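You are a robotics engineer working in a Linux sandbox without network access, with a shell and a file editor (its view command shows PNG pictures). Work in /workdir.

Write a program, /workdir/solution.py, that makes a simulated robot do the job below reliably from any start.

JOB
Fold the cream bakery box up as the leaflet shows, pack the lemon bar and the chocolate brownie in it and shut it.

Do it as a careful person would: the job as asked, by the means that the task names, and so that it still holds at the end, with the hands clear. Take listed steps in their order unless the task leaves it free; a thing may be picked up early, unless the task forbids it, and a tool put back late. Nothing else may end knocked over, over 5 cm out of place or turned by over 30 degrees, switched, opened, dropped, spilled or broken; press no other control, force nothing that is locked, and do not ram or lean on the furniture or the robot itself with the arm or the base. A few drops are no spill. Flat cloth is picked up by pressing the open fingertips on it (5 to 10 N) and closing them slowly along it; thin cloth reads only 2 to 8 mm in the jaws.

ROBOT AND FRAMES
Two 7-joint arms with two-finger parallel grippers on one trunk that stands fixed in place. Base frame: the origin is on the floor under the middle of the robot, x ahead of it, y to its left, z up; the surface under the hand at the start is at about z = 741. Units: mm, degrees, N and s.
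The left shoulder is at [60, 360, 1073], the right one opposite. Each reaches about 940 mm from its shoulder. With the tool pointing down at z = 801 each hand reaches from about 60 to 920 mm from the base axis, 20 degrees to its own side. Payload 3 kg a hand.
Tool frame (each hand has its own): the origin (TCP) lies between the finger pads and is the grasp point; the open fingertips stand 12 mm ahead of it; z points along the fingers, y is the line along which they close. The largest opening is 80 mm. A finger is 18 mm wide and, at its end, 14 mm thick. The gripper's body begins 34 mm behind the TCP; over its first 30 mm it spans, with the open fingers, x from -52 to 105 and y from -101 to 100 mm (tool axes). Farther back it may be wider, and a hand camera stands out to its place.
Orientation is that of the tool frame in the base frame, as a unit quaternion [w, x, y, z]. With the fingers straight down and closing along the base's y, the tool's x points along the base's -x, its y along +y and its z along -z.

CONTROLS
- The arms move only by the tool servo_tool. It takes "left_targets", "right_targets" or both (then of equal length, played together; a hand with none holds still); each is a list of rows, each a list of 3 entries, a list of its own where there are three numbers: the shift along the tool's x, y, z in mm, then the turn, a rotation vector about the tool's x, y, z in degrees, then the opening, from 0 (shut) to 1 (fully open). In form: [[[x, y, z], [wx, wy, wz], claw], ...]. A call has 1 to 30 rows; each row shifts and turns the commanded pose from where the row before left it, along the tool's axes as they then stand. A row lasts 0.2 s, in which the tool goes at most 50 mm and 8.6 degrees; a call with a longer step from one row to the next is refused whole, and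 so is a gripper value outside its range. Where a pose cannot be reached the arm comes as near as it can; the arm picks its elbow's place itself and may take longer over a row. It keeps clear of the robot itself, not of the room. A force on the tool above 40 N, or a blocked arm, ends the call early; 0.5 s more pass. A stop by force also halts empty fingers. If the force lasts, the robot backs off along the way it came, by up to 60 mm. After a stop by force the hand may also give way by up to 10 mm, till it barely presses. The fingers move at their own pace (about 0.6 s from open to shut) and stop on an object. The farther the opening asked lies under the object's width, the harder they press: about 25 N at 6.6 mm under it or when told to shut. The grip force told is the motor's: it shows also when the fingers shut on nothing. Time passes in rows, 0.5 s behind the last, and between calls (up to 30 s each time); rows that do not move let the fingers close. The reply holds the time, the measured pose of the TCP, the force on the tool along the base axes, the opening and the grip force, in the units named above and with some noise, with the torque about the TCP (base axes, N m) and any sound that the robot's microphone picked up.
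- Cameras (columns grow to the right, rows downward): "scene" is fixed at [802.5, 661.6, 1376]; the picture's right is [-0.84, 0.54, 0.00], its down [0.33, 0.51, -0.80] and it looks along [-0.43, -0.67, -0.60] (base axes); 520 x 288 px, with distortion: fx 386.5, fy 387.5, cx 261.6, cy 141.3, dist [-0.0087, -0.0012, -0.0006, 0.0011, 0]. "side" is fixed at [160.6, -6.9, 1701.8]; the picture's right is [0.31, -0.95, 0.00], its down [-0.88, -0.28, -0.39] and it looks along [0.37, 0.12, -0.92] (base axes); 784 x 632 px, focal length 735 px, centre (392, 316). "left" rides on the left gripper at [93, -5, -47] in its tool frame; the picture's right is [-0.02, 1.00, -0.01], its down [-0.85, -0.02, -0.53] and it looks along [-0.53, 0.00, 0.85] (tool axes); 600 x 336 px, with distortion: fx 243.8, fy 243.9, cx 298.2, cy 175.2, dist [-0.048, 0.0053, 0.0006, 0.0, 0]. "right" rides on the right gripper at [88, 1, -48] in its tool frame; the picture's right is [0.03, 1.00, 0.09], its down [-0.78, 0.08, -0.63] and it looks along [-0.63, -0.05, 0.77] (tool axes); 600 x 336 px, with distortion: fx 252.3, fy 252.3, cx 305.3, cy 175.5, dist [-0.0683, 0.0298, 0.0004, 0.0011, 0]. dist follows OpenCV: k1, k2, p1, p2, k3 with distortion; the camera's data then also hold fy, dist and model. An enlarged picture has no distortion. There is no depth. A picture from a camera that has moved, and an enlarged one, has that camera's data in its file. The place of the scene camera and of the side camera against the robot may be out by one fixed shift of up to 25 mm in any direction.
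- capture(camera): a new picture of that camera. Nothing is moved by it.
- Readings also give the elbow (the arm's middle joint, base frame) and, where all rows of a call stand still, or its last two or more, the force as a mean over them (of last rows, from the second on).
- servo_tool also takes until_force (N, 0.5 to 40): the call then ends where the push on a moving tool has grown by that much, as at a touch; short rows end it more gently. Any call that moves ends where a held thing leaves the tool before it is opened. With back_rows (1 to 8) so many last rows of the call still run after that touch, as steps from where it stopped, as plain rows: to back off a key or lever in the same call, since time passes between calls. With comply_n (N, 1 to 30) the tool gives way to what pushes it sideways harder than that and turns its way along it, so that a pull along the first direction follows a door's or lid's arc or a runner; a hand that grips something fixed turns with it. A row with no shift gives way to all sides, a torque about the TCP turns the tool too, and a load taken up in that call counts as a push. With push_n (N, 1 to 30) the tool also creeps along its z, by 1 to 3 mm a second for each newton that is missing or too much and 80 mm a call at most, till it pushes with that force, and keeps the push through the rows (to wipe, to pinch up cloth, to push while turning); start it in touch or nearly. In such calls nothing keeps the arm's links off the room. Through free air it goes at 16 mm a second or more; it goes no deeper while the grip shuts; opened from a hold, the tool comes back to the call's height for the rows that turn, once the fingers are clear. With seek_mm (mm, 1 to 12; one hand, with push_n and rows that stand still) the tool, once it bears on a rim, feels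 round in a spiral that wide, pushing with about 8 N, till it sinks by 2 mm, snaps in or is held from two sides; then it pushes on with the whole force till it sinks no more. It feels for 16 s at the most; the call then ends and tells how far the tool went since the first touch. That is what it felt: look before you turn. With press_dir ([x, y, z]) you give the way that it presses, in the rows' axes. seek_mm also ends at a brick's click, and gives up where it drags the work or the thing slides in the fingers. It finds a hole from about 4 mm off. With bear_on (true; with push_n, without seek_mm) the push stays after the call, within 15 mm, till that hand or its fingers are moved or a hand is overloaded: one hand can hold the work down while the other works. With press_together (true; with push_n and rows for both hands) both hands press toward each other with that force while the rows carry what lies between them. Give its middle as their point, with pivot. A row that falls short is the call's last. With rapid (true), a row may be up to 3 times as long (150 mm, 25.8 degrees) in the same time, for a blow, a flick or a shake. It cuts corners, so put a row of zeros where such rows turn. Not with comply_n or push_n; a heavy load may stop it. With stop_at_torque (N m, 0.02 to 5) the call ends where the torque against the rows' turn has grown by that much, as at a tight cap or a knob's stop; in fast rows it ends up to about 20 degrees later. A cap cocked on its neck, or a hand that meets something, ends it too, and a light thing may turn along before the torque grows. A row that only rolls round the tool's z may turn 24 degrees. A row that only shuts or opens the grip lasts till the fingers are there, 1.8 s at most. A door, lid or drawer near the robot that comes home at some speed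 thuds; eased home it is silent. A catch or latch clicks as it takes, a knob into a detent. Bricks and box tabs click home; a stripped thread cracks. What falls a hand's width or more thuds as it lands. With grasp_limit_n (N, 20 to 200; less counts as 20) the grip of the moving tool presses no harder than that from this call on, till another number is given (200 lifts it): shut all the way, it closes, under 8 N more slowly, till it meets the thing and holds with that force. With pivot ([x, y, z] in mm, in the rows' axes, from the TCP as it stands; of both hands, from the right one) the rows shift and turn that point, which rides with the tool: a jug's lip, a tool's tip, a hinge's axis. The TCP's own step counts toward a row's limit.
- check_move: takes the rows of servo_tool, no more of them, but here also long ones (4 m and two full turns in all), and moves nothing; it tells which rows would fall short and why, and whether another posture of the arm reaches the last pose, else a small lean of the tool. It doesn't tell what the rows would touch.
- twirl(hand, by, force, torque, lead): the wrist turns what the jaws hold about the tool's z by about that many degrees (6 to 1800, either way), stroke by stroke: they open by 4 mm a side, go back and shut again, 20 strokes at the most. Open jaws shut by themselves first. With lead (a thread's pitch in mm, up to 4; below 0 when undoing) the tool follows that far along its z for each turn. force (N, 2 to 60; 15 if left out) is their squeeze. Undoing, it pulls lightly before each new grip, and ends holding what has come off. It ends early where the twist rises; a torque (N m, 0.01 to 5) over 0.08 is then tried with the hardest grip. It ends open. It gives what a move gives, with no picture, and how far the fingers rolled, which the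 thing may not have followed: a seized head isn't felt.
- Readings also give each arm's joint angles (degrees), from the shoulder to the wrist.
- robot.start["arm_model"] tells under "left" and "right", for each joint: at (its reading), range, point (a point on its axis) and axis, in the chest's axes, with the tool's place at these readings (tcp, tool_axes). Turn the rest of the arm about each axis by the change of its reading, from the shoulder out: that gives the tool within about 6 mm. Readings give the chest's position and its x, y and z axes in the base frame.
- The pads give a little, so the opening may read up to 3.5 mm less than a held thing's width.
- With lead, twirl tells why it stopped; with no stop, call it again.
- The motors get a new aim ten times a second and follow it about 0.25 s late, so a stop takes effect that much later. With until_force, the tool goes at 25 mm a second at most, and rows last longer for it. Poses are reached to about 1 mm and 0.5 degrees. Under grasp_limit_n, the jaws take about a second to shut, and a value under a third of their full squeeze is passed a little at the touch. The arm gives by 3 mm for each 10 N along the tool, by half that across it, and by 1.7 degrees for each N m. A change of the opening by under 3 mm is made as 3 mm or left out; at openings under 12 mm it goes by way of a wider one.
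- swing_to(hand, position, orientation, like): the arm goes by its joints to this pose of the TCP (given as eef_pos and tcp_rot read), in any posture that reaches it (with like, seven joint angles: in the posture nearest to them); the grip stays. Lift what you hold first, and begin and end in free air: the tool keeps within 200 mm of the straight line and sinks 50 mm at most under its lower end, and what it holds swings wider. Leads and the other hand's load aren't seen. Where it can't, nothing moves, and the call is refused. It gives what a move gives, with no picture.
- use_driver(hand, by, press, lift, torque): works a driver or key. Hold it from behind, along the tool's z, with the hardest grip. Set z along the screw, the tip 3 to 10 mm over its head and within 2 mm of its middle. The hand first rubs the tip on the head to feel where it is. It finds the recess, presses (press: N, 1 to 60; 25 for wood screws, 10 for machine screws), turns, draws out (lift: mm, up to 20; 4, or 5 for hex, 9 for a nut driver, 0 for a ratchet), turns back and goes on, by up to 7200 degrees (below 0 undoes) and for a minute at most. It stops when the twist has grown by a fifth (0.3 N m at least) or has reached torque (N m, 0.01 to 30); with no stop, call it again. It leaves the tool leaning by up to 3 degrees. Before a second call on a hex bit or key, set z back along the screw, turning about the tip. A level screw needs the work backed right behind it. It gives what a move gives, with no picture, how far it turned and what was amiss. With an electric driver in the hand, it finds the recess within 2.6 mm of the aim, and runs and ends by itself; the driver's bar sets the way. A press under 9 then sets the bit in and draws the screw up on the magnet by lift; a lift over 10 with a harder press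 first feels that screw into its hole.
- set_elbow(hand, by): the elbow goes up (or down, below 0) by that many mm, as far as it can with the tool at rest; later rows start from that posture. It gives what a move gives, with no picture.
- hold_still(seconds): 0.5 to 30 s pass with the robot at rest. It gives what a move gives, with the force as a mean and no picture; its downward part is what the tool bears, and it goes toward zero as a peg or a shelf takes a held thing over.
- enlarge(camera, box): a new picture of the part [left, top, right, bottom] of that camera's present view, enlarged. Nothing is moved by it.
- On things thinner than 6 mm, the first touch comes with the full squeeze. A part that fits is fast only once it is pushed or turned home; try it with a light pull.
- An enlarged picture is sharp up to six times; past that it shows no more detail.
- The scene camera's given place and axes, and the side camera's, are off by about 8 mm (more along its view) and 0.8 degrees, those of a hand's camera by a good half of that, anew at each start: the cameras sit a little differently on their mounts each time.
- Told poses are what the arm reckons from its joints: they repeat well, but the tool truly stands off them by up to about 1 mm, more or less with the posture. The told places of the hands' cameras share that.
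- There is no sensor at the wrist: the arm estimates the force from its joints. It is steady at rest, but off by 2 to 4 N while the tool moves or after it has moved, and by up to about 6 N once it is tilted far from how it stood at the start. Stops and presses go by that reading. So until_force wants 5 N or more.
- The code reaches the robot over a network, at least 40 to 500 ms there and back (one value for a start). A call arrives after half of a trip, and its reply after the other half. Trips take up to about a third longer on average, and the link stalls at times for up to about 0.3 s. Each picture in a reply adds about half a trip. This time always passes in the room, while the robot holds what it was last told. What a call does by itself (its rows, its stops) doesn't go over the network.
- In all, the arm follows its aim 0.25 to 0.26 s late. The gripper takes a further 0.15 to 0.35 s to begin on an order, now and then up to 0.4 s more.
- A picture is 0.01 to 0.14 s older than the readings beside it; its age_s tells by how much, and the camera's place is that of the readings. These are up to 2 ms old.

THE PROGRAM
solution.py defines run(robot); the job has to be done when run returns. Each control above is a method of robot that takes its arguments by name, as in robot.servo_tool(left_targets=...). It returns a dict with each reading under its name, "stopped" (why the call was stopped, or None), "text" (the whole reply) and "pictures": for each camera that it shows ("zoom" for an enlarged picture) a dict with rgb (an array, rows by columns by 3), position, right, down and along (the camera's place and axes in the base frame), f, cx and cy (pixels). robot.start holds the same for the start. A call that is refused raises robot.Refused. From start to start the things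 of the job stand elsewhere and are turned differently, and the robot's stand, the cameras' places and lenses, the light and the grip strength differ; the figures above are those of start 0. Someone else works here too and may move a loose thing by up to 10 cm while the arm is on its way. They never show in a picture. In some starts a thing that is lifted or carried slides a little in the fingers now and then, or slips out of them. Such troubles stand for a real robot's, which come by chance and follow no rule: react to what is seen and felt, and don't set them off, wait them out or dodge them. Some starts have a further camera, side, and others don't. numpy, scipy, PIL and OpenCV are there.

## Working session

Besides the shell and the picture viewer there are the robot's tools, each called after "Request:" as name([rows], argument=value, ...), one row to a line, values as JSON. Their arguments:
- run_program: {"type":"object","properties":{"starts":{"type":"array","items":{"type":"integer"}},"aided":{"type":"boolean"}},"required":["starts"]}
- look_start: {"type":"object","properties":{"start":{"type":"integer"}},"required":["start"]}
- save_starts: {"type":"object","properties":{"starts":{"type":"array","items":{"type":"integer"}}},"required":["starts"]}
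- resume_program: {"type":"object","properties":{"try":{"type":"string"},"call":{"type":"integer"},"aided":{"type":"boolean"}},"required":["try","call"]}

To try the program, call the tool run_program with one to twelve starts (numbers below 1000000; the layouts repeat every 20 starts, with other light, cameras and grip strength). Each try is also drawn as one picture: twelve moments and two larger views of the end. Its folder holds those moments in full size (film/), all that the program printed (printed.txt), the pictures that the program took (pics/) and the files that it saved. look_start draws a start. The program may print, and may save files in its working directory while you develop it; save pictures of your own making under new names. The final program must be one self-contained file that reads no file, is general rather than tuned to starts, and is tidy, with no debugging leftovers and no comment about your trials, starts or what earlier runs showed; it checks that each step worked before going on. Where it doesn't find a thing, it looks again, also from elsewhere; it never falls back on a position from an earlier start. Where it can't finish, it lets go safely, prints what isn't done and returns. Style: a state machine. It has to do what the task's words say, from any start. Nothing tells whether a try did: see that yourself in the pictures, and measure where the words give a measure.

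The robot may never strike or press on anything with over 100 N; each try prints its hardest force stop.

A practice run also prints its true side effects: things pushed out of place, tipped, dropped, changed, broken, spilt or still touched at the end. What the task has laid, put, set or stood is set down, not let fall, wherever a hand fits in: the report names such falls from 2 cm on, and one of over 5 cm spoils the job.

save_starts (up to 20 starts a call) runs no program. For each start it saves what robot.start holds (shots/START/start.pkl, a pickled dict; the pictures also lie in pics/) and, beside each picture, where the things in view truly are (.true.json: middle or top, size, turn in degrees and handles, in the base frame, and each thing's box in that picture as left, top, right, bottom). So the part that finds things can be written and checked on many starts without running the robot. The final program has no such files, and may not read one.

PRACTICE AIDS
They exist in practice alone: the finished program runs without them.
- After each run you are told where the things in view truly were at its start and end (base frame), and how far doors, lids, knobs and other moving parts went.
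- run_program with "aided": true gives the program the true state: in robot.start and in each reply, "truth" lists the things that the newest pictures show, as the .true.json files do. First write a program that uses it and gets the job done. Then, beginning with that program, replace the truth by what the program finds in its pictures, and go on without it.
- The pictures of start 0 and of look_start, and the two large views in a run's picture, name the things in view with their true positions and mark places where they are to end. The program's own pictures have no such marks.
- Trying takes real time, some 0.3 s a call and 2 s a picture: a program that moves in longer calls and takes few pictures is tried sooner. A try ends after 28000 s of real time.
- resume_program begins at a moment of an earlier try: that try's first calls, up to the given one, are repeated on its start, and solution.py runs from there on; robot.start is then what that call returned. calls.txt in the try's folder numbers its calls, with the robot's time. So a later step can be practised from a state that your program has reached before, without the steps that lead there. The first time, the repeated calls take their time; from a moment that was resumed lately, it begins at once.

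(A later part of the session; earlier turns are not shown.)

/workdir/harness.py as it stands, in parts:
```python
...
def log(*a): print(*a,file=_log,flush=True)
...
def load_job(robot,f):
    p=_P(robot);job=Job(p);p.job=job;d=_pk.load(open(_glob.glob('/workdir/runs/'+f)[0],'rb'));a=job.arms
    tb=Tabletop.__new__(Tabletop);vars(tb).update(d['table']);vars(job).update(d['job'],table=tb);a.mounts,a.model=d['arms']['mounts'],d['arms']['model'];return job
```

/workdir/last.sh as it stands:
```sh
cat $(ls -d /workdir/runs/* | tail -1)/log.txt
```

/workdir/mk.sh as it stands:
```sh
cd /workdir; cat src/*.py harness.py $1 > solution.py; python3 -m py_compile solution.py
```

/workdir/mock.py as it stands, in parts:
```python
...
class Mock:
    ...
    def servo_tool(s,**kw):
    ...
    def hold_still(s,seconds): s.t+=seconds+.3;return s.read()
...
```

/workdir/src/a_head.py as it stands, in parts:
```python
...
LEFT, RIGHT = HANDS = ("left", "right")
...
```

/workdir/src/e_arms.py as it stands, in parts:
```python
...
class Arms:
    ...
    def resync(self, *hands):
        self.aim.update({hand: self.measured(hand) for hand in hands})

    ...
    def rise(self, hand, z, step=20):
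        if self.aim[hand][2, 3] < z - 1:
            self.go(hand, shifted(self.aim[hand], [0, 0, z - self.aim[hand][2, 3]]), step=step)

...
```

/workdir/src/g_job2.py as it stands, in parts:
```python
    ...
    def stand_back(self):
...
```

Request:
resume_program(try="063_start51", call=502)

```text
start 51: the program ran to its end; ended at 1158 s after 24 calls; force stops 0; side effects: lemon bar broken; picture: runs/064_start51/film.png
truly, at the start (base frame, mm): cream bakery box middle [431.0, -256.0, 742.0], turned 170.0 degrees; lemon bar middle [377.0, 27.0, 763.0], turned -87.0 degrees; cream bakery box inside top [431.0, -258.0, 743.0], turned 170.0 degrees; chocolate brownie middle [489.0, 34.0, 763.0], turned -120.0 degrees; serving board middle [434.0, 47.0, 745.0], turned -86.0 degrees; cream bakery box back wall middle [413.0, -353.0, 742.0], turned to -0.0 degrees (shut 90.0, open 0.0); cream bakery box inner wall middle [458.0, -111.0, 742.0], turned to 0.0 degrees (shut 90.0, open 0.0); cream bakery box right back ear middle [312.0, -333.0, 742.0], turned to 0.0 degrees (shut 90.0, open 0.0); cream bakery box wall top middle [453.0, -135.0, 742.0], turned to -0.0 degrees (shut 90.0, open 0.0); cream bakery box right side middle [330.0, -237.0, 742.0], turned to 0.0 degrees (shut 90.0, open 0.0); cream bakery box left back ear middle [514.0, -371.0, 742.0], turned to 0.0 degrees (shut 90.0, open 0.0); cream bakery box lid middle [396.0, -444.0, 742.0], turned to 0.0 degrees (shut 90.0, open 0.0); cream bakery box left side middle [533.0, -275.0, 742.0], turned to 0.0 degrees (shut 90.0, open 0.0); cream bakery box right lid wing middle [304.0, -430.0, 742.0], turned to 0.0 degrees (shut 90.0, open 0.0); cream bakery box front wall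 middle [449.0, -160.0, 742.0], turned to -0.0 degrees (shut 90.0, open 0.0); cream bakery box left front ear middle [551.0, -176.0, 742.0], turned to -0.0 degrees (shut 90.0, open 0.0)
truly, at the end (base frame, mm): cream bakery box middle [461.0, -237.0, 742.0], turned 150.0 degrees; lemon bar middle [378.0, 27.0, 763.0], turned -87.0 degrees; cream bakery box inside top [460.0, -238.0, 743.0], turned 150.0 degrees; chocolate brownie middle [489.0, 34.0, 763.0], turned -120.0 degrees; cream bakery box left lid wing middle [440.0, -448.0, 755.0], turned to 55.6 degrees (shut 90.0, open 0.0); cream bakery box left back ear middle [474.0, -330.0, 764.0], turned to 86.3 degrees (shut 90.0, open 0.0); cream bakery box lid flap middle [333.0, -463.0, 759.0], turned to 96.9 degrees (shut 90.0, open 0.0); cream bakery box lid middle [367.0, -403.0, 742.0], turned to 0.0 degrees (shut 90.0, open 0.0); cream bakery box back wall middle [413.0, -322.0, 742.0], turned to -0.0 degrees (shut 90.0, open 0.0); cream bakery box right back ear middle [374.0, -274.0, 764.0], turned to 84.6 degrees (shut 90.0, open 0.0); cream bakery box right lid wing middle [290.0, -363.0, 755.0], turned to 53.8 degrees (shut 90.0, open 0.0); cream bakery box left side middle [532.0, -277.0, 763.0], turned to 88.6 degrees (shut 90.0, open 0.0); cream bakery box right side middle [390.0, -196.0, 763.0], turned to 88.6 degrees (shut 90.0, open 0.0); cream bakery box wall top middle [497.0, -173.0, 785.0], turned to 80.0 degrees (shut 90.0, open 0.0); cream bakery box left front ear middle [545.0, -200.0, 764.0], turned to 89.5 degrees (shut 90.0, open 0.0); cream bakery box inner wall middle [495.0, -176.0, 765.0], turned to 98.9 degrees (shut 90.0, open 0.0)
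truly, parts that move: cream bakery box back wall turns from 90 (shut) to 0 (open) degrees: -0 at the start, -1 to 1.1 on the way, -0 at the end; cream bakery box inner wall turns from 90 (shut) to 0 (open) degrees: 0 at the start, 0 to 108.9 on the way, 98.9 at the end; cream bakery box right back ear turns from 90 (shut) to 0 (open) degrees: 0 at the start, -27.9 to 162.9 on the way, 84.6 at the end; cream bakery box wall top turns from 90 (shut) to 0 (open) degrees: -0 at the start, -0.2 to 98.2 on the way, 80 at the end; cream bakery box right side turns from 90 (shut) to 0 (open) degrees: 0 at the start, 0 to 146.3 on the way, 88.6 at the end; cream bakery box left back ear turns from 90 (shut) to 0 (open) degrees: 0 at the start, -27.9 to 163.4 on the way, 86.3 at the end; cream bakery box lid turns from 90 (shut) to 0 (open) degrees: 0 at the start, -0.7 to 1 on the way, 0 at the end; cream bakery box left side turns from 90 (shut) to 0 (open) degrees: 0 at the start, 0 to 146.4 on the way, 88.6 at the end
```

```bash
cd /workdir && ./last.sh | sed 's/L(.*F([^)]*)//' | cut -c1-120
```

```text
1 servo grip:1  w50.9/51.0/0.0 
2 hold_ wait:1 
3 servo grip:1  w46.6/47.5/2.0 
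4 hold_ wait:1 Lw46.6/47.5/1.6 
5 servo grip:1  w43.6/44.0/3.4 
6 hold_ wait:1 Lw43.6/44.0/4.1 
7 servo grip:1  w41.6/40.5/5.0  !STOP stopped in row 2 (left hand): the held thing left the tool; the commanded pose is 
8 hold_ wait:1 Lw41.6/40.5/5.6 
9 servo grip:1  w38.2/37.0/7.0 
10 hold_ wait:1 Lw38.2/37.0/6.9 
11 servo grip:1  w34.7/33.5/11.0 
12 hold_ wait:1 Lw34.7/33.5/11.1 
13 servo grip:1  w31.7/30.0/12.2 
14 hold_ wait:1 Lw31.7/30.0/13.1 
15 servo grip:1  w47.5/47.5/0.0 
16 hold_ wait:1 
17 servo grip:1  w43.6/44.0/0.0 
18 hold_ wait:1 
19 servo grip:1  w59.6/60.0/0.1 
20 hold_ wait:1 
21 servo rise:2  w59.6/60.0/0.1 
22 servo stand_back:2  w79.7/79.7/0.0 
23 servo stand_back:5  w79.6/80.0/0.0 
24 servo stand_back:5 R(4,-310,361) e(-0.2,0.4,-0.1) F(2,-3,0) w79.7/80.0/0.0 
```

```bash
cd /workdir && grep -E "grip_softly" runs/060_start15/log.txt | sed 's/L(.*F([^)]*)//; s/(left hand): the held.*//; s/<grip_softly//' | cut -c1-100; python3 - <<'EOF'
import re,glob
for f in sorted(glob.glob('runs/05[7-9]*/log.txt')+glob.glob('runs/06*/log.txt')):
    for l in open(f):
        for m in re.finditer(r' w([\d.]+)/([\d.]+)/([\d.]+)',l):
            w,c,F=map(float,m.groups())
            if w-c<-2.2 and 'palms' not in l: print(f[5:16],l.split()[:3],m[0])
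EOF
sed -n '503,509p' runs/063_start51/calls.txt | cut -c1-250; head -12 runs/064_start51/calls.txt | cut -c1-250
```

```text
309 servo grip_softly:4<pack_bar:21  w46.6/46.3/0.9 
310 servo grip_softly:4<pack_bar:21  w46.0/45.8/1.4 
311 servo grip_softly:4<pack_bar:21  w45.3/45.3/1.1 
312 servo grip_softly:4<pack_bar:21  w43.8/44.8/2.1 
313 servo grip_softly:4<pack_bar:21  w44.4/44.3/1.4  !STOP stopped in row 7 
314 servo grip_softly:4<pack_bar:21  w44.9/43.8/3.1 
336 servo grip_softly:4<pack_bar:21  w47.0/47.0/0.0 cho=376,212,755,-84,0
337 servo grip_softly:4<pack_bar:21  w47.0/46.5/0.1 
338 servo grip_softly:4<pack_bar:21  w46.1/46.0/0.5 
339 servo grip_softly:4<pack_bar:21  w45.4/45.5/1.2 
340 servo grip_softly:4<pack_bar:21  w45.0/45.0/0.8 
341 servo grip_softly:4<pack_bar:21  w44.5/44.5/1.2 
342 servo grip_softly:4<pack_bar:21  w44.2/44.0/1.7  !STOP stopped in row 6 
343 servo grip_softly:4<pack_bar:21  w44.2/44.0/1.7 
344 servo grip_softly:4<pack_bar:21  w43.9/43.5/2.1 
345 servo grip_softly:4<pack_bar:21  w43.7/43.0/2.5 
346 servo grip_softly:4<pack_bar:21  w43.0/42.5/2.5  !STOP stopped in row 4 
347 servo grip_softly:4<pack_bar:21  w43.1/42.5/2.7 
348 servo grip_softly:4<pack_bar:21  w37.4/42.0/14.7  !STOP stopped in row 6 
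349 servo grip_softly:4<pack_bar:21  w42.8/42.0/3.0 
350 servo grip_softly:4<pack_bar:21  w42.4/41.5/3.4  !STOP stopped in row 5 
351 servo grip_softly:4<pack_bar:21  w42.5/41.5/3.3 
373 servo grip_softly:4<pack_bar:21  w48.2/47.8/0.5 cho=441,106,754,-92,10
374 servo grip_softly:4<pack_bar:21  w47.1/47.3/0.6 cho=441,105,754,-92,10
375 servo grip_softly:4<pack_bar:21  w46.8/46.8/0.1 cho=441,105,754,-93,10
376 servo grip_softly:4<pack_bar:21  w46.1/46.3/0.9 
377 servo grip_softly:4<pack_bar:21  w44.4/45.8/1.8 
378 servo grip_softly:4<pack_bar:21  w44.2/45.3/2.3 
379 servo grip_softly:4<pack_bar:21  w45.6/44.8/0.5 
380 servo grip_softly:4<pack_bar:21  w44.0/44.3/2.4  !STOP stopped in row 5 
381 servo grip_softly:4<pack_bar:21  w44.0/44.3/2.1 
382 servo grip_softly:4<pack_bar:21  w43.6/43.8/0.2 cho=441,104,754,-93,10
383 servo grip_softly:4<pack_bar:21  w43.8/43.3/2.4 
384 servo grip_softly:4<pack_bar:21  w42.9/42.8/1.0  !STOP stopped in row 7 
385 servo grip_softly:4<pack_bar:21  w42.9/42.3/4.5 cho=441,103,754,-93,9
058_start15 ['157', 'servo', 'hover:2<look:5']  w62.6/80.0/0.0
060_start15 ['234', 'servo', 'lift_edge:11<fold:9']  w77.7/80.0/0.0
060_start15 ['348', 'servo', 'grip_softly:4<pack_bar:21']  w37.4/42.0/14.7
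063_start51 ['118', 'servo', 'hover:2<views_from:3']  w77.8/80.0/0.1
063_start51 ['199', 'servo', 'fold_front:29']  w9.4/12.0/30.0
063_start51 ['505', 'servo', 'grip:1<grip_softly:4']  w41.6/47.9/13.5
503 1109.8 s servo_tool
504 1111.7 s hold_still
505 1112.9 s servo_tool
506 1114.8 s hold_still
507 1116.2 s servo_tool
508 1118.1 s hold_still
509 1120.1 s servo_tool
1 2.3 s servo_tool
2 3.6 s hold_still
3 4.0 s capture
4 4.6 s capture
5 6.5 s servo_tool
6 7.9 s hold_still
7 8.2 s capture
8 8.8 s capture
9 13.8 s swing_to
10 17.3 s servo_tool
11 18.6 s hold_still
12 19.0 s capture
```

```bash
cd /workdir && cat > x1.py <<'EOF'
def run(robot):
    j=load_job(robot,'063_start51/state_472*');a=j.arms
    def g(rows):
        t=a.reading['time_s'];r=robot.servo_tool(left_targets=[[[0,0,z],[0,0,0],o/80] for z,o in rows]);a.reading=r
        return f"{r['left_grip_width']}/{r['left_gripper_force']}"+('!' if r['stopped'] else '')
    for name,seq in(('one',[[(0,45)]]),('moving',[[(.1,45)],[(-.1,45)]]),('two',[[(0,48.5)],[(0,45)]]),('ramp',[[(.1*(-1)**k,o) for k,o in enumerate(np.linspace(55,45,10))]])):
        out=[]
        for k in range(10):
            g([(0,56)]);out.append('>'.join(g(r) for r in seq))
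        log(name,*out)
    g([(0,60)]);a.opening[LEFT]=60;a.resync(LEFT);a.rise(LEFT,900);j.stand_back()
EOF
./mk.sh x1.py
```

```text
(no output)
```

Request:
resume_program(try="063_start51", call=502)

```text
start 51: the program ran to its end; ended at 1277 s after 105 calls; force stops 0; side effects: lemon bar broken; picture: runs/065_start51/film.png
truly, at the start (base frame, mm): cream bakery box middle [431.0, -256.0, 742.0], turned 170.0 degrees; lemon bar middle [377.0, 27.0, 763.0], turned -87.0 degrees; cream bakery box inside top [431.0, -258.0, 743.0], turned 170.0 degrees; chocolate brownie middle [489.0, 34.0, 763.0], turned -120.0 degrees; serving board middle [434.0, 47.0, 745.0], turned -86.0 degrees; cream bakery box back wall middle [413.0, -353.0, 742.0], turned to -0.0 degrees (shut 90.0, open 0.0); cream bakery box inner wall middle [458.0, -111.0, 742.0], turned to 0.0 degrees (shut 90.0, open 0.0); cream bakery box right back ear middle [312.0, -333.0, 742.0], turned to 0.0 degrees (shut 90.0, open 0.0); cream bakery box wall top middle [453.0, -135.0, 742.0], turned to -0.0 degrees (shut 90.0, open 0.0); cream bakery box right side middle [330.0, -237.0, 742.0], turned to 0.0 degrees (shut 90.0, open 0.0); cream bakery box left back ear middle [514.0, -371.0, 742.0], turned to 0.0 degrees (shut 90.0, open 0.0); cream bakery box lid middle [396.0, -444.0, 742.0], turned to 0.0 degrees (shut 90.0, open 0.0); cream bakery box left side middle [533.0, -275.0, 742.0], turned to 0.0 degrees (shut 90.0, open 0.0); cream bakery box right lid wing middle [304.0, -430.0, 742.0], turned to 0.0 degrees (shut 90.0, open 0.0); cream bakery box front wall middle [449.0, -160.0, 742.0], turned to -0.0 degrees (shut 90.0, open 0.0); cream bakery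 box left front ear middle [551.0, -176.0, 742.0], turned to -0.0 degrees (shut 90.0, open 0.0)
truly, at the end (base frame, mm): cream bakery box middle [461.0, -237.0, 742.0], turned 150.0 degrees; lemon bar middle [378.0, 26.0, 763.0], turned -87.0 degrees; cream bakery box inside top [460.0, -238.0, 743.0], turned 150.0 degrees; chocolate brownie middle [489.0, 34.0, 763.0], turned -120.0 degrees; cream bakery box left lid wing middle [440.0, -448.0, 755.0], turned to 55.6 degrees (shut 90.0, open 0.0); cream bakery box left back ear middle [474.0, -330.0, 764.0], turned to 86.3 degrees (shut 90.0, open 0.0); cream bakery box lid flap middle [333.0, -463.0, 759.0], turned to 96.9 degrees (shut 90.0, open 0.0); cream bakery box lid middle [367.0, -403.0, 742.0], turned to 0.0 degrees (shut 90.0, open 0.0); cream bakery box back wall middle [413.0, -322.0, 742.0], turned to -0.0 degrees (shut 90.0, open 0.0); cream bakery box right back ear middle [374.0, -274.0, 764.0], turned to 84.6 degrees (shut 90.0, open 0.0); cream bakery box right lid wing middle [290.0, -363.0, 755.0], turned to 53.8 degrees (shut 90.0, open 0.0); cream bakery box left side middle [532.0, -277.0, 763.0], turned to 88.6 degrees (shut 90.0, open 0.0); cream bakery box right side middle [390.0, -196.0, 763.0], turned to 88.6 degrees (shut 90.0, open 0.0); cream bakery box wall top middle [497.0, -173.0, 785.0], turned to 80.0 degrees (shut 90.0, open 0.0); cream bakery box inner wall middle [495.0, -176.0, 765.0], turned to 98.9 degrees (shut 90.0, open 0.0); cream bakery box front wall middle [499.0, -170.0, 763.0], turned to 89.4 degrees (shut 90.0, open 0.0)
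truly, parts that move: cream bakery box back wall turns from 90 (shut) to 0 (open) degrees: -0 at the start, -0 to -0 on the way, -0 at the end; cream bakery box inner wall turns from 90 (shut) to 0 (open) degrees: 0 at the start, 0 to 98.9 on the way, 98.9 at the end; cream bakery box right back ear turns from 90 (shut) to 0 (open) degrees: 0 at the start, 0 to 84.6 on the way, 84.6 at the end; cream bakery box wall top turns from 90 (shut) to 0 (open) degrees: -0 at the start, -0 to 80 on the way, 80 at the end; cream bakery box right side turns from 90 (shut) to 0 (open) degrees: 0 at the start, 0 to 88.6 on the way, 88.6 at the end; cream bakery box left back ear turns from 90 (shut) to 0 (open) degrees: 0 at the start, 0 to 86.3 on the way, 86.3 at the end; cream bakery box lid turns from 90 (shut) to 0 (open) degrees: 0 at the start, 0 to 0 on the way, 0 at the end; cream bakery box left side turns from 90 (shut) to 0 (open) degrees: 0 at the start, 0 to 88.6 on the way, 88.6 at the end
```

```bash
cd /workdir && ./last.sh | head -4
```

```text
one 45.5/2.1 45.2/2.7! 43.6/3.6! 45.2/2.6 43.7/3.2! 45.4/2.6 44.1/3.6! 43.9/3.1! 45.5/2.3 45.2/2.9!
moving 43.7/4.0!>43.7/4.1 45.2/2.3>45.2/3.0 44.5/3.2!>44.5/3.3 45.2/3.2!>45.2/3.2 43.7/3.7!>43.7/3.6 45.2/2.4>45.2/2.5 44.3/3.2!>44.3/2.6 43.9/3.1!>43.9/3.6 45.5/2.3>45.5/2.4 45.2/2.7!>45.2/2.8
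two 48.2/0.7>44.1/3.1 48.2/0.4>43.9/2.8 48.2/0.6>43.9/3.5 48.2/1.3>44.8/2.8! 46.4/1.1>45.2/2.3! 48.2/1.3>43.9/3.3 48.2/0.4>44.8/2.8! 46.6/1.2>45.2/2.9 48.2/0.7>44.1/3.5! 48.2/0.7>43.9/3.4
ramp 37.4/11.4! 44.3/1.3 46.3/0.1 46.3/0.0 46.3/0.1 46.3/0.1 46.3/0.0 46.3/0.1 44.5/1.0 44.6/0.6
```

```bash
cd /workdir && cat > x1.py <<'EOF'
def run(robot):
    j=load_job(robot,'063_start51/state_472*');a=j.arms
    def g(rows,**k):
        t=a.reading['time_s'];r=robot.servo_tool(left_targets=[[[0,0,z],[0,0,0],o/80] for z,o in rows],**k);a.reading=r
        return f"{r['left_grip_width']}/{r['left_gripper_force']}"+('!' if r['stopped'] else '')
    for o in (48.5,48.5,47.5):
        g([(0,56)]);s=g([(0,o)]);s2=g([(-4,o)]*3);r=robot.capture(camera='left');z=[t['centre'][2] for t in r['truth'] if t['name']=='lemon bar']
        g([(4,o)]*3);log('lift',o,s,s2,z)
    for o in (46.5,45,44,43,42,41,40):
        for lim in (20,200):
            out=[]
            for k in range(8):
                g([(0,56)],grasp_limit_n=lim);out.append(g([(0,o)]))
            log(o,lim,*out)
    g([(0,60)]);a.opening[LEFT]=60;a.resync(LEFT);a.rise(LEFT,900);j.stand_back()
EOF
./mk.sh x1.py
```

```text
(no output)
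```

Request:
resume_program(try="063_start51", call=502, aided=true)

```text
start 51: the program ran to its end; ended at 1489 s after 244 calls; force stops 0; side effects: lemon bar broken; picture: runs/066_start51/film.png
truly, at the start (base frame, mm): cream bakery box middle [431.0, -256.0, 742.0], turned 170.0 degrees; lemon bar middle [377.0, 27.0, 763.0], turned -87.0 degrees; cream bakery box inside top [431.0, -258.0, 743.0], turned 170.0 degrees; chocolate brownie middle [489.0, 34.0, 763.0], turned -120.0 degrees; serving board middle [434.0, 47.0, 745.0], turned -86.0 degrees; cream bakery box back wall middle [413.0, -353.0, 742.0], turned to -0.0 degrees (shut 90.0, open 0.0); cream bakery box inner wall middle [458.0, -111.0, 742.0], turned to 0.0 degrees (shut 90.0, open 0.0); cream bakery box right back ear middle [312.0, -333.0, 742.0], turned to 0.0 degrees (shut 90.0, open 0.0); cream bakery box wall top middle [453.0, -135.0, 742.0], turned to -0.0 degrees (shut 90.0, open 0.0); cream bakery box right side middle [330.0, -237.0, 742.0], turned to 0.0 degrees (shut 90.0, open 0.0); cream bakery box left back ear middle [514.0, -371.0, 742.0], turned to 0.0 degrees (shut 90.0, open 0.0); cream bakery box lid middle [396.0, -444.0, 742.0], turned to 0.0 degrees (shut 90.0, open 0.0); cream bakery box left side middle [533.0, -275.0, 742.0], turned to 0.0 degrees (shut 90.0, open 0.0); cream bakery box right lid wing middle [304.0, -430.0, 742.0], turned to 0.0 degrees (shut 90.0, open 0.0); cream bakery box front wall middle [449.0, -160.0, 742.0], turned to -0.0 degrees (shut 90.0, open 0.0); cream bakery box left front ear middle [551.0, -176.0, 742.0], turned to -0.0 degrees (shut 90.0, open 0.0)
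truly, at the end (base frame, mm): cream bakery box middle [461.0, -237.0, 742.0], turned 150.0 degrees; lemon bar middle [379.0, 27.0, 763.0], turned -87.0 degrees; cream bakery box inside top [460.0, -238.0, 743.0], turned 150.0 degrees; chocolate brownie middle [489.0, 34.0, 763.0], turned -120.0 degrees; cream bakery box left lid wing middle [440.0, -448.0, 755.0], turned to 55.6 degrees (shut 90.0, open 0.0); cream bakery box left back ear middle [474.0, -330.0, 764.0], turned to 86.3 degrees (shut 90.0, open 0.0); cream bakery box lid flap middle [333.0, -463.0, 759.0], turned to 96.9 degrees (shut 90.0, open 0.0); cream bakery box lid middle [367.0, -403.0, 742.0], turned to 0.0 degrees (shut 90.0, open 0.0); cream bakery box back wall middle [413.0, -322.0, 742.0], turned to -0.0 degrees (shut 90.0, open 0.0); cream bakery box right back ear middle [374.0, -274.0, 764.0], turned to 84.6 degrees (shut 90.0, open 0.0); cream bakery box right lid wing middle [290.0, -363.0, 755.0], turned to 53.8 degrees (shut 90.0, open 0.0); cream bakery box left side middle [532.0, -277.0, 763.0], turned to 88.6 degrees (shut 90.0, open 0.0); cream bakery box right side middle [390.0, -196.0, 763.0], turned to 88.6 degrees (shut 90.0, open 0.0); cream bakery box wall top middle [497.0, -173.0, 785.0], turned to 80.0 degrees (shut 90.0, open 0.0); cream bakery box inner wall middle [495.0, -176.0, 765.0], turned to 98.9 degrees (shut 90.0, open 0.0); cream bakery box front wall middle [499.0, -170.0, 763.0], turned to 89.4 degrees (shut 90.0, open 0.0)
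truly, parts that move: cream bakery box back wall turns from 90 (shut) to 0 (open) degrees: -0 at the start, -0 to -0 on the way, -0 at the end; cream bakery box inner wall turns from 90 (shut) to 0 (open) degrees: 0 at the start, 0 to 98.9 on the way, 98.9 at the end; cream bakery box right back ear turns from 90 (shut) to 0 (open) degrees: 0 at the start, 0 to 84.6 on the way, 84.6 at the end; cream bakery box wall top turns from 90 (shut) to 0 (open) degrees: -0 at the start, -0 to 80 on the way, 80 at the end; cream bakery box right side turns from 90 (shut) to 0 (open) degrees: 0 at the start, 0 to 88.6 on the way, 88.6 at the end; cream bakery box left back ear turns from 90 (shut) to 0 (open) degrees: 0 at the start, 0 to 86.3 on the way, 86.3 at the end; cream bakery box lid turns from 90 (shut) to 0 (open) degrees: 0 at the start, 0 to 0 on the way, 0 at the end; cream bakery box left side turns from 90 (shut) to 0 (open) degrees: 0 at the start, 0 to 88.6 on the way, 88.6 at the end
```

```bash
cd /workdir && ./last.sh | head -17
```

```text
lift 48.5 48.2/0.6 48.8/3.9 [772.0]
lift 48.5 48.2/1.0 49.0/3.9 [772.0]
lift 47.5 47.5/1.0 48.1/2.7 [772.0]
46.5 20 46.1/2.1 45.5/2.0 45.7/2.0 46.4/1.5! 45.7/2.0 46.3/1.6! 45.7/1.7 46.3/1.7
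46.5 200 46.6/1.7 45.2/2.4! 46.6/2.0! 47.0/1.3 45.9/2.5! 46.3/1.8! 46.6/1.4! 39.1/9.7!
45 20 44.8/1.5! 45.2/1.2 44.1/2.5 44.6/7.5 44.1/2.2! 43.4/2.4! 44.1/1.9! 37.6/10.1!
45 200 45.0/0.2 44.8/0.1 45.0/0.0 43.7/0.8 44.8/0.8 45.0/1.3 45.2/1.1 43.7/1.6
44 20 44.3/2.3 44.3/1.4 36.7/10.1! 42.5/1.8 42.5/1.2 43.9/1.8 43.9/0.9 43.9/0.3
44 200 44.3/0.7 42.8/0.9! 43.9/1.3 43.9/0.1 44.5/1.0 42.7/1.4 43.7/0.3 44.3/2.5
43 20 43.4/1.2 42.5/2.1 42.7/1.1! 43.2/1.0 42.7/1.7 43.0/2.1 43.2/1.0 42.5/1.2
43 200 42.3/1.9! 42.7/2.1! 43.0/2.0! 43.2/1.3 41.4/1.8 42.7/0.8! 42.8/1.6! 43.2/0.8
42 20 41.6/2.6 41.6/2.0 41.2/1.8! 42.1/1.8 41.9/1.5 41.4/2.2! 41.6/2.6! 41.6/2.3!
42 200 41.9/1.6! 42.3/1.5 41.9/2.1 42.5/1.6 41.2/2.6! 40.7/3.0! 42.1/1.8 40.5/2.7!
41 20 39.8/3.5! 41.2/2.8 41.6/2.1 41.6/2.5 38.7/4.9! 41.2/1.8 41.6/2.4 41.6/2.3
41 200 41.0/2.6! 40.5/38.8! 41.4/0.1 40.9/1.2! 41.0/1.0 41.2/1.4 39.4/1.5 39.6/1.8
40 20 39.1/2.2! 40.1/1.2 39.2/2.2! 38.5/3.1! 39.1/1.9 40.3/1.8 39.2/2.1! 38.5/2.7!
40 200 39.8/2.0! 40.0/1.1! 40.3/1.6 39.1/1.8! 40.3/1.5 39.4/2.0! 40.0/1.6! 40.3/1.2
```

```bash
cd /workdir
cat > x1.py <<'EOF'
def run(robot):
    j=load_job(robot,'063_start51/state_472*');a=j.arms
    def g(rows,**k):
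        t=a.reading['time_s'];r=robot.servo_tool(left_targets=[[[x,0,z],[0,0,w],o/80] for x,z,w,o in rows],**k);a.reading=r
        return f"{r['left_grip_width']}/{r['left_gripper_force']}"+('!' if r['stopped'] else '')
    def z():
        r=robot.capture(camera='left');return [f"z{t['centre'][2]:.0f}t{t['tilt']}" for t in r['truth'] if t['name']=='lemon bar'][0]
    for o in (49.3,49,48.7,48.4,48):
        g([(0,0,0,53)]);out=[g([(0,0,0,o)])]+[robot.hold_still(seconds=.5)['left_gripper_force'] for _ in range(3)]
        out+=['up',g([(0,-5,0,o)]*3),z()]
        for k in range(2): out+=[g([(10,0,3,o)]*3+[(-10,0,-3,o)]*3+[(0,0,0,o)]*15),z()]
        g([(0,3,0,o)]*5);log('lift',o,*out)
    for o in (48.5,48,47.5,47):
        out=[]
        for k in range(22):
            g([(0,0,0,o+4.5)]);out.append(g([(0,0,0,o)]))
        log(o,*out)
    g([(0,0,0,60)]);a.opening[LEFT]=60;a.resync(LEFT);a.rise(LEFT,900);j.stand_back()
EOF
./mk.sh x1.py
```

```text
(no output)
```

Request:
resume_program(try="063_start51", call=502, aided=true)

```text
start 51: the program ran to its end; ended at 1499 s after 241 calls; force stops 0; side effects: none; picture: runs/067_start51/film.png
truly, at the start (base frame, mm): cream bakery box middle [431.0, -256.0, 742.0], turned 170.0 degrees; lemon bar middle [377.0, 27.0, 763.0], turned -87.0 degrees; cream bakery box inside top [431.0, -258.0, 743.0], turned 170.0 degrees; chocolate brownie middle [489.0, 34.0, 763.0], turned -120.0 degrees; serving board middle [434.0, 47.0, 745.0], turned -86.0 degrees; cream bakery box back wall middle [413.0, -353.0, 742.0], turned to -0.0 degrees (shut 90.0, open 0.0); cream bakery box inner wall middle [458.0, -111.0, 742.0], turned to 0.0 degrees (shut 90.0, open 0.0); cream bakery box right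 back ear middle [312.0, -333.0, 742.0], turned to 0.0 degrees (shut 90.0, open 0.0); cream bakery box wall top middle [453.0, -135.0, 742.0], turned to -0.0 degrees (shut 90.0, open 0.0); cream bakery box right side middle [330.0, -237.0, 742.0], turned to 0.0 degrees (shut 90.0, open 0.0); cream bakery box left back ear middle [514.0, -371.0, 742.0], turned to 0.0 degrees (shut 90.0, open 0.0); cream bakery box lid middle [396.0, -444.0, 742.0], turned to 0.0 degrees (shut 90.0, open 0.0); cream bakery box left side middle [533.0, -275.0, 742.0], turned to 0.0 degrees (shut 90.0, open 0.0); cream bakery box right lid wing middle [304.0, -430.0, 742.0], turned to 0.0 degrees (shut 90.0, open 0.0); cream bakery box front wall middle [449.0, -160.0, 742.0], turned to -0.0 degrees (shut 90.0, open 0.0); cream bakery box left front ear middle [551.0, -176.0, 742.0], turned to -0.0 degrees (shut 90.0, open 0.0)
truly, at the end (base frame, mm): cream bakery box middle [461.0, -237.0, 742.0], turned 150.0 degrees; lemon bar middle [363.0, 40.0, 763.0], turned -90.0 degrees; cream bakery box inside top [460.0, -238.0, 743.0], turned 150.0 degrees; chocolate brownie middle [489.0, 34.0, 763.0], turned -120.0 degrees; cream bakery box left lid wing middle [440.0, -448.0, 755.0], turned to 55.6 degrees (shut 90.0, open 0.0); cream bakery box left back ear middle [474.0, -330.0, 764.0], turned to 86.3 degrees (shut 90.0, open 0.0); cream bakery box lid flap middle [333.0, -463.0, 759.0], turned to 96.9 degrees (shut 90.0, open 0.0); cream bakery box lid middle [367.0, -403.0, 742.0], turned to 0.0 degrees (shut 90.0, open 0.0); cream bakery box back wall middle [413.0, -322.0, 742.0], turned to -0.0 degrees (shut 90.0, open 0.0); cream bakery box right back ear middle [374.0, -274.0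, 764.0], turned to 84.6 degrees (shut 90.0, open 0.0); cream bakery box right lid wing middle [290.0, -363.0, 755.0], turned to 53.8 degrees (shut 90.0, open 0.0); cream bakery box left side middle [532.0, -277.0, 763.0], turned to 88.6 degrees (shut 90.0, open 0.0); cream bakery box right side middle [390.0, -196.0, 763.0], turned to 88.6 degrees (shut 90.0, open 0.0); cream bakery box wall top middle [497.0, -173.0, 785.0], turned to 80.0 degrees (shut 90.0, open 0.0); cream bakery box inner wall middle [495.0, -176.0, 765.0], turned to 98.9 degrees (shut 90.0, open 0.0); cream bakery box front wall middle [499.0, -170.0, 763.0], turned to 89.4 degrees (shut 90.0, open 0.0)
truly, parts that move: cream bakery box back wall turns from 90 (shut) to 0 (open) degrees: -0 at the start, -0 to -0 on the way, -0 at the end; cream bakery box inner wall turns from 90 (shut) to 0 (open) degrees: 0 at the start, 0 to 98.9 on the way, 98.9 at the end; cream bakery box right back ear turns from 90 (shut) to 0 (open) degrees: 0 at the start, 0 to 84.6 on the way, 84.6 at the end; cream bakery box wall top turns from 90 (shut) to 0 (open) degrees: -0 at the start, -0 to 80 on the way, 80 at the end; cream bakery box right side turns from 90 (shut) to 0 (open) degrees: 0 at the start, 0 to 88.6 on the way, 88.6 at the end; cream bakery box left back ear turns from 90 (shut) to 0 (open) degrees: 0 at the start, 0 to 86.3 on the way, 86.3 at the end; cream bakery box lid turns from 90 (shut) to 0 (open) degrees: 0 at the start, 0 to 0 on the way, 0 at the end; cream bakery box left side turns from 90 (shut) to 0 (open) degrees: 0 at the start, 0 to 88.6 on the way, 88.6 at the end
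```

```bash
cd /workdir && ./last.sh | head -9
```

```text
lift 49.3 49.1/0.4 0.9 0.7 0.4 up 49.7/3.1 z770t0 49.5/1.6 z769t0 49.3/2.1! z768t0
lift 49 49.3/0.3 0.3 0.6 0.3 up 48.8/1.1 z763t0 48.8/0.6 z763t0 49.0/1.1 z763t0
lift 48.7 49.9/0.1 0.2 0.0 0.0 up 49.9/0.8 z763t0 49.0/0.4 z763t0 49.0/0.7 z763t0
lift 48.4 48.1/0.9 1.3 0.6 0.7 up 48.4/2.4 z774t0 48.8/3.5 z772t0 48.6/2.7! z770t0
lift 48 46.4/1.6 0.9 1.1 1.4 up 47.0/3.7 z775t0 47.0/4.4 z771t0 46.6/2.2 z768t0
48.5 49.3/0.1 48.4/0.3 48.6/0.5 48.8/0.1 48.2/0.0 48.4/0.8 48.8/0.6 48.1/0.1 48.2/1.3 48.4/1.0 48.8/1.0 48.8/0.7 49.5/0.0 48.6/0.2 48.1/0.1 48.4/0.9 48.4/0.7 48.8/1.3 46.6/1.1 48.8/0.5 48.2/0.4 48.4/0.0
48 46.6/1.2 47.7/0.4 47.9/0.5 48.1/1.0 48.2/0.5 47.9/0.1 48.1/1.3 47.9/0.1 48.1/0.5 47.7/0.1 47.9/0.8 48.1/0.5 48.2/1.0 47.9/0.4 48.1/0.5 48.1/0.3 48.2/0.3 48.2/0.8 49.1/0.1 47.5/0.1 48.1/0.8 48.1/0.5
47.5 46.1/1.6 47.3/1.1 47.3/1.0 47.5/0.7 47.2/0.1 47.5/1.0 47.9/0.8 45.5/1.3 47.7/1.0 47.2/0.1 47.5/0.9 47.5/0.7 47.2/0.0 47.5/0.8 47.7/0.8 47.2/0.5 47.3/0.6 47.5/0.4 47.7/0.7 47.3/0.2 47.5/0.8 47.7/0.8
47 47.0/1.1 47.2/0.5 47.3/0.6 45.4/2.2 45.5/1.9 46.8/0.2 47.0/1.3 47.2/0.6 45.4/1.7 45.4/1.2 45.4/1.5 45.4/1.8 45.5/1.6 45.4/1.2 45.5/1.6 46.8/0.4 47.0/1.0 47.2/0.1 47.3/0.6 45.5/1.5 46.8/0.4 47.0/0.7
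```

```bash
cd /workdir && cat > x1.py <<'EOF'
def run(robot):
    j=load_job(robot,'063_start51/state_472*');a=j.arms
    def f(r): return f"{r['left_grip_width']}/{r['left_gripper_force']}"+('!' if r.get('stopped') else '')
    def g(rows,**k):
        r=robot.servo_tool(left_targets=[[[0,0,z],[0,0,0],o/80] for z,o in rows],**k);a.reading=r;return r
    g([(-10,60)]*4);W=[]
    for k in range(120):
        g([(0,56)]);W.append(g([(0,45)])['left_grip_width'])
    log('air',np.sort(W)[[0,1,2,3,5,10,30,60,90,110,118,119]])
    for kw in({},dict(grasp_limit_n=20)):
      for o in (80,56):
        for k in range(2):
            t=g([(0,o)],**kw)['time_s'];r=g([(2*(-1)**k,45)]);out=[f"{r['time_s']-t:.1f}s",f(r)]
            r=robot.check_move(left_targets=[[[0,0,0],[0,0,0],.5]]);out+=['left_grip_width' in r and f(r)]
            r=robot.capture(camera='left');out+=['left_grip_width' in r and f(r)]
            log(kw,o,*out)
    g([(0,56)],grasp_limit_n=200);g([(5,56)]*8);g([(-4,56)]*7);g([(0,44.5)]);out=[];z0=a.reading['left_eef_pos'][2]
    for k in range(14):
        r=g([(.7,44.5),(.7,44.5),(.6,44.5)]);out+=[f"{z0-r['left_eef_pos'][2]:.1f}:F{r['left_force'][2]:.0f},"+f(r)]
        if 2*(k+1)-(z0-r['left_eef_pos'][2])>3: break
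    log('push',*out)
    g([(0,60)]);a.opening[LEFT]=60;a.resync(LEFT);a.rise(LEFT,900);j.stand_back()
EOF
./mk.sh x1.py
```

```text
(no output)
```

Request:
resume_program(try="063_start51", call=502)

```text
start 51: the program ran to its end; ended at 1509 s after 290 calls; force stops 0; side effects: none; picture: runs/068_start51/film.png
truly, at the start (base frame, mm): cream bakery box middle [431.0, -256.0, 742.0], turned 170.0 degrees; lemon bar middle [377.0, 27.0, 763.0], turned -87.0 degrees; cream bakery box inside top [431.0, -258.0, 743.0], turned 170.0 degrees; chocolate brownie middle [489.0, 34.0, 763.0], turned -120.0 degrees; serving board middle [434.0, 47.0, 745.0], turned -86.0 degrees; cream bakery box back wall middle [413.0, -353.0, 742.0], turned to -0.0 degrees (shut 90.0, open 0.0); cream bakery box inner wall middle [458.0, -111.0, 742.0], turned to 0.0 degrees (shut 90.0, open 0.0); cream bakery box right back ear middle [312.0, -333.0, 742.0], turned to 0.0 degrees (shut 90.0, open 0.0); cream bakery box wall top middle [453.0, -135.0, 742.0], turned to -0.0 degrees (shut 90.0, open 0.0); cream bakery box right side middle [330.0, -237.0, 742.0], turned to 0.0 degrees (shut 90.0, open 0.0); cream bakery box left back ear middle [514.0, -371.0, 742.0], turned to 0.0 degrees (shut 90.0, open 0.0); cream bakery box lid middle [396.0, -444.0, 742.0], turned to 0.0 degrees (shut 90.0, open 0.0); cream bakery box left side middle [533.0, -275.0, 742.0], turned to 0.0 degrees (shut 90.0, open 0.0); cream bakery box right lid wing middle [304.0, -430.0, 742.0], turned to 0.0 degrees (shut 90.0, open 0.0); cream bakery box front wall middle [449.0, -160.0, 742.0], turned to -0.0 degrees (shut 90.0, open 0.0); cream bakery box left front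 ear middle [551.0, -176.0, 742.0], turned to -0.0 degrees (shut 90.0, open 0.0)
truly, at the end (base frame, mm): cream bakery box middle [461.0, -237.0, 742.0], turned 150.0 degrees; lemon bar middle [377.0, 26.0, 763.0], turned -87.0 degrees; cream bakery box inside top [460.0, -238.0, 743.0], turned 150.0 degrees; chocolate brownie middle [489.0, 34.0, 763.0], turned -120.0 degrees; cream bakery box left lid wing middle [440.0, -448.0, 755.0], turned to 55.6 degrees (shut 90.0, open 0.0); cream bakery box left back ear middle [474.0, -330.0, 764.0], turned to 86.3 degrees (shut 90.0, open 0.0); cream bakery box lid flap middle [333.0, -463.0, 759.0], turned to 96.9 degrees (shut 90.0, open 0.0); cream bakery box lid middle [367.0, -403.0, 742.0], turned to 0.0 degrees (shut 90.0, open 0.0); cream bakery box back wall middle [413.0, -322.0, 742.0], turned to -0.0 degrees (shut 90.0, open 0.0); cream bakery box right back ear middle [374.0, -274.0, 764.0], turned to 84.6 degrees (shut 90.0, open 0.0); cream bakery box right lid wing middle [290.0, -363.0, 755.0], turned to 53.8 degrees (shut 90.0, open 0.0); cream bakery box left side middle [532.0, -277.0, 763.0], turned to 88.6 degrees (shut 90.0, open 0.0); cream bakery box right side middle [390.0, -196.0, 763.0], turned to 88.6 degrees (shut 90.0, open 0.0); cream bakery box wall top middle [497.0, -173.0, 785.0], turned to 80.0 degrees (shut 90.0, open 0.0); cream bakery box inner wall middle [495.0, -176.0, 765.0], turned to 98.9 degrees (shut 90.0, open 0.0); cream bakery box front wall middle [499.0, -170.0, 763.0], turned to 89.4 degrees (shut 90.0, open 0.0)
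truly, parts that move: cream bakery box back wall turns from 90 (shut) to 0 (open) degrees: -0 at the start, -0 to -0 on the way, -0 at the end; cream bakery box inner wall turns from 90 (shut) to 0 (open) degrees: 0 at the start, 0 to 98.9 on the way, 98.9 at the end; cream bakery box right back ear turns from 90 (shut) to 0 (open) degrees: 0 at the start, 0 to 84.6 on the way, 84.6 at the end; cream bakery box wall top turns from 90 (shut) to 0 (open) degrees: -0 at the start, -0 to 80 on the way, 80 at the end; cream bakery box right side turns from 90 (shut) to 0 (open) degrees: 0 at the start, 0 to 88.6 on the way, 88.6 at the end; cream bakery box left back ear turns from 90 (shut) to 0 (open) degrees: 0 at the start, 0 to 86.3 on the way, 86.3 at the end; cream bakery box lid turns from 90 (shut) to 0 (open) degrees: 0 at the start, 0 to 0 on the way, 0 at the end; cream bakery box left side turns from 90 (shut) to 0 (open) degrees: 0 at the start, 0 to 88.6 on the way, 88.6 at the end
```

```bash
cd /workdir && ./last.sh | head -10
```

```text
air [45. 45. 45. 45. 45. 45. 45. 45. 45. 45. 45. 45.]
{} 80 1.6s 45.0/0.0 False False
{} 80 1.5s 45.0/0.0 False False
{} 56 1.6s 45.0/0.0 False False
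{} 56 1.5s 45.0/0.1 False False
{'grasp_limit_n': 20} 80 1.6s 59.9/0.1 False False
{'grasp_limit_n': 20} 80 1.6s 64.1/0.0 False False
{'grasp_limit_n': 20} 56 1.5s 45.0/0.0 False False
{'grasp_limit_n': 20} 56 1.6s 45.0/0.1 False False
push 2.1:F-2,43.9/0.1 4.6:F-1,43.9/0.0 5.6:F-1,43.9/0.0 7.7:F0,43.9/0.0 9.6:F0,43.9/0.0 11.5:F6,43.9/0.1 11.7:F7,43.9/0.0 12.5:F11,43.9/0.0
```

```bash
cd /workdir
cat > x1.py <<'EOF'
def run(robot):
    j=load_job(robot,'063_start51/state_472*');a=j.arms
    def f(r): return f"{r['left_grip_width']}/{r['left_gripper_force']:.0f}"+('!' if r.get('stopped') else '')
    def g(rows,**k):
        r=robot.servo_tool(left_targets=[[[0,0,z],[0,0,0],o/80] for z,o in rows],**k);a.reading=r;return r
    out=[]
    for k in range(30):
        g([(-2,74)],grasp_limit_n=20);s=g([(2,45)])['left_grip_width'];out+=[f'{s:.0f}>'+f(robot.hold_still(seconds=2))]
    log('B',*out);out=[]
    for k in range(10):
        g([(0,56)],grasp_limit_n=200);out+=[f(g([(0,45)]*5,comply_n=30))]
    log('comply',*out);out=[]
    for k in range(10):
        g([(0,56)]);r=g([(0,45)]*10);out+=[f(r)+str(re.findall(r'row (\d+)',r['stopped'] or ''))]
    log('A',*out);g([(0,56)])
    try:
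        r=robot.twirl(hand='left',by=-8,force=3,lead=-1);log('twirl',f(r),r['text'][:400].replace('\n','|'),r['stopped'])
    except robot.Refused as e: log(e)
    log(*[f(g([(0,o)])) for o in(56,45,56,45)])
    g([(0,60)]);a.opening[LEFT]=60;a.resync(LEFT);a.rise(LEFT,900);j.stand_back()
EOF
./mk.sh x1.py
```

```text
(no output)
```

Request:
resume_program(try="063_start51", call=502)

```text
start 51: the program ran to its end; ended at 1382 s after 141 calls; force stops 0; side effects: lemon bar broken; picture: runs/069_start51/film.png
truly, at the start (base frame, mm): cream bakery box middle [431.0, -256.0, 742.0], turned 170.0 degrees; lemon bar middle [377.0, 27.0, 763.0], turned -87.0 degrees; cream bakery box inside top [431.0, -258.0, 743.0], turned 170.0 degrees; chocolate brownie middle [489.0, 34.0, 763.0], turned -120.0 degrees; serving board middle [434.0, 47.0, 745.0], turned -86.0 degrees; cream bakery box back wall middle [413.0, -353.0, 742.0], turned to -0.0 degrees (shut 90.0, open 0.0); cream bakery box inner wall middle [458.0, -111.0, 742.0], turned to 0.0 degrees (shut 90.0, open 0.0); cream bakery box right back ear middle [312.0, -333.0, 742.0], turned to 0.0 degrees (shut 90.0, open 0.0); cream bakery box wall top middle [453.0, -135.0, 742.0], turned to -0.0 degrees (shut 90.0, open 0.0); cream bakery box right side middle [330.0, -237.0, 742.0], turned to 0.0 degrees (shut 90.0, open 0.0); cream bakery box left back ear middle [514.0, -371.0, 742.0], turned to 0.0 degrees (shut 90.0, open 0.0); cream bakery box lid middle [396.0, -444.0, 742.0], turned to 0.0 degrees (shut 90.0, open 0.0); cream bakery box left side middle [533.0, -275.0, 742.0], turned to 0.0 degrees (shut 90.0, open 0.0); cream bakery box right lid wing middle [304.0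, -430.0, 742.0], turned to 0.0 degrees (shut 90.0, open 0.0); cream bakery box front wall middle [449.0, -160.0, 742.0], turned to -0.0 degrees (shut 90.0, open 0.0); cream bakery box left front ear middle [551.0, -176.0, 742.0], turned to -0.0 degrees (shut 90.0, open 0.0)
truly, at the end (base frame, mm): cream bakery box middle [461.0, -237.0, 742.0], turned 150.0 degrees; lemon bar middle [378.0, 27.0, 763.0], turned -79.0 degrees; cream bakery box inside top [460.0, -238.0, 743.0], turned 150.0 degrees; chocolate brownie middle [489.0, 34.0, 763.0], turned -120.0 degrees; cream bakery box left lid wing middle [440.0, -448.0, 755.0], turned to 55.6 degrees (shut 90.0, open 0.0); cream bakery box left back ear middle [474.0, -330.0, 764.0], turned to 86.3 degrees (shut 90.0, open 0.0); cream bakery box lid flap middle [333.0, -463.0, 759.0], turned to 96.9 degrees (shut 90.0, open 0.0); cream bakery box lid middle [367.0, -403.0, 742.0], turned to 0.0 degrees (shut 90.0, open 0.0); cream bakery box back wall middle [413.0, -322.0, 742.0], turned to -0.0 degrees (shut 90.0, open 0.0); cream bakery box right back ear middle [374.0, -274.0, 764.0], turned to 84.6 degrees (shut 90.0, open 0.0); cream bakery box right lid wing middle [290.0, -363.0, 755.0], turned to 53.8 degrees (shut 90.0, open 0.0); cream bakery box left side middle [532.0, -277.0, 763.0], turned to 88.6 degrees (shut 90.0, open 0.0); cream bakery box right side middle [390.0, -196.0, 763.0], turned to 88.6 degrees (shut 90.0, open 0.0); cream bakery box wall top middle [497.0, -173.0, 785.0], turned to 80.0 degrees (shut 90.0, open 0.0); cream bakery box inner wall middle [495.0, -176.0, 765.0], turned to 98.9 degrees (shut 90.0, open 0.0); cream bakery box front wall middle [499.0, -170.0, 763.0],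 turned to 89.4 degrees (shut 90.0, open 0.0)
truly, parts that move: cream bakery box back wall turns from 90 (shut) to 0 (open) degrees: -0 at the start, -0 to -0 on the way, -0 at the end; cream bakery box inner wall turns from 90 (shut) to 0 (open) degrees: 0 at the start, 0 to 98.9 on the way, 98.9 at the end; cream bakery box right back ear turns from 90 (shut) to 0 (open) degrees: 0 at the start, 0 to 84.6 on the way, 84.6 at the end; cream bakery box wall top turns from 90 (shut) to 0 (open) degrees: -0 at the start, -0 to 80 on the way, 80 at the end; cream bakery box right side turns from 90 (shut) to 0 (open) degrees: 0 at the start, 0 to 88.6 on the way, 88.6 at the end; cream bakery box left back ear turns from 90 (shut) to 0 (open) degrees: 0 at the start, 0 to 86.3 on the way, 86.3 at the end; cream bakery box lid turns from 90 (shut) to 0 (open) degrees: 0 at the start, 0 to 0 on the way, 0 at the end; cream bakery box left side turns from 90 (shut) to 0 (open) degrees: 0 at the start, 0 to 88.6 on the way, 88.6 at the end
```

```bash
cd /workdir && ./last.sh | head -5
```

```text
B 54>44.6/3 54>44.3/4 54>44.8/2 58>45.4/2 58>44.8/3 60>44.8/3 57>45.4/3 57>44.8/3 54>44.6/3 54>44.8/3 55>45.4/2 56>44.5/3 58>44.8/3 55>44.8/3 54>44.6/3 58>45.4/2 57>44.8/2 54>45.4/2 55>45.2/2 56>44.3/3 55>45.2/3 56>45.2/2 54>44.6/2 54>44.5/3 55>45.2/2 58>44.6/3 54>45.4/2 58>44.8/3 58>44.5/3 58>44.8/3
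comply 45.4/3 44.3/3! 43.9/4! 42.7/4! 45.5/2 45.2/3 43.7/4! 45.2/3 44.8/3! 45.4/3
A 44.8/3!['2'] 45.5/2[] 45.2/2!['3'] 43.6/4!['3'] 45.2/3!['3'] 43.7/4!['3'] 45.2/3[] 44.6/3!['3'] 45.2/2[] 44.5/3!['2']
twirl 46.1/0 time_s: 1364.7|left_eef_pos: [377.3, 26.1, 768.1]|left_tcp_rot: [-0.001, 0.638, 0.77, 0.001]|left_force: [0.5, -1.5, -1.6]|left_mean force: [0.44, -1.58, -1.51]|left_moment: [0.01, -0.1, 0.09]|left_grip_width: 46.1|left_gripper_force: 0.0|left_joint angles: [42.0, 23.8, 3.4, 142.6, -5.8, 13.8, -28.5]|left_elbow: [207.8, 221.1, 1329.1]|right_eef_pos: [480.4, -507.2, 968.7]|right_tcp_rot: [0.001, -0 None
56.2/0 45.2/0 56.2/0 45.2/0
```

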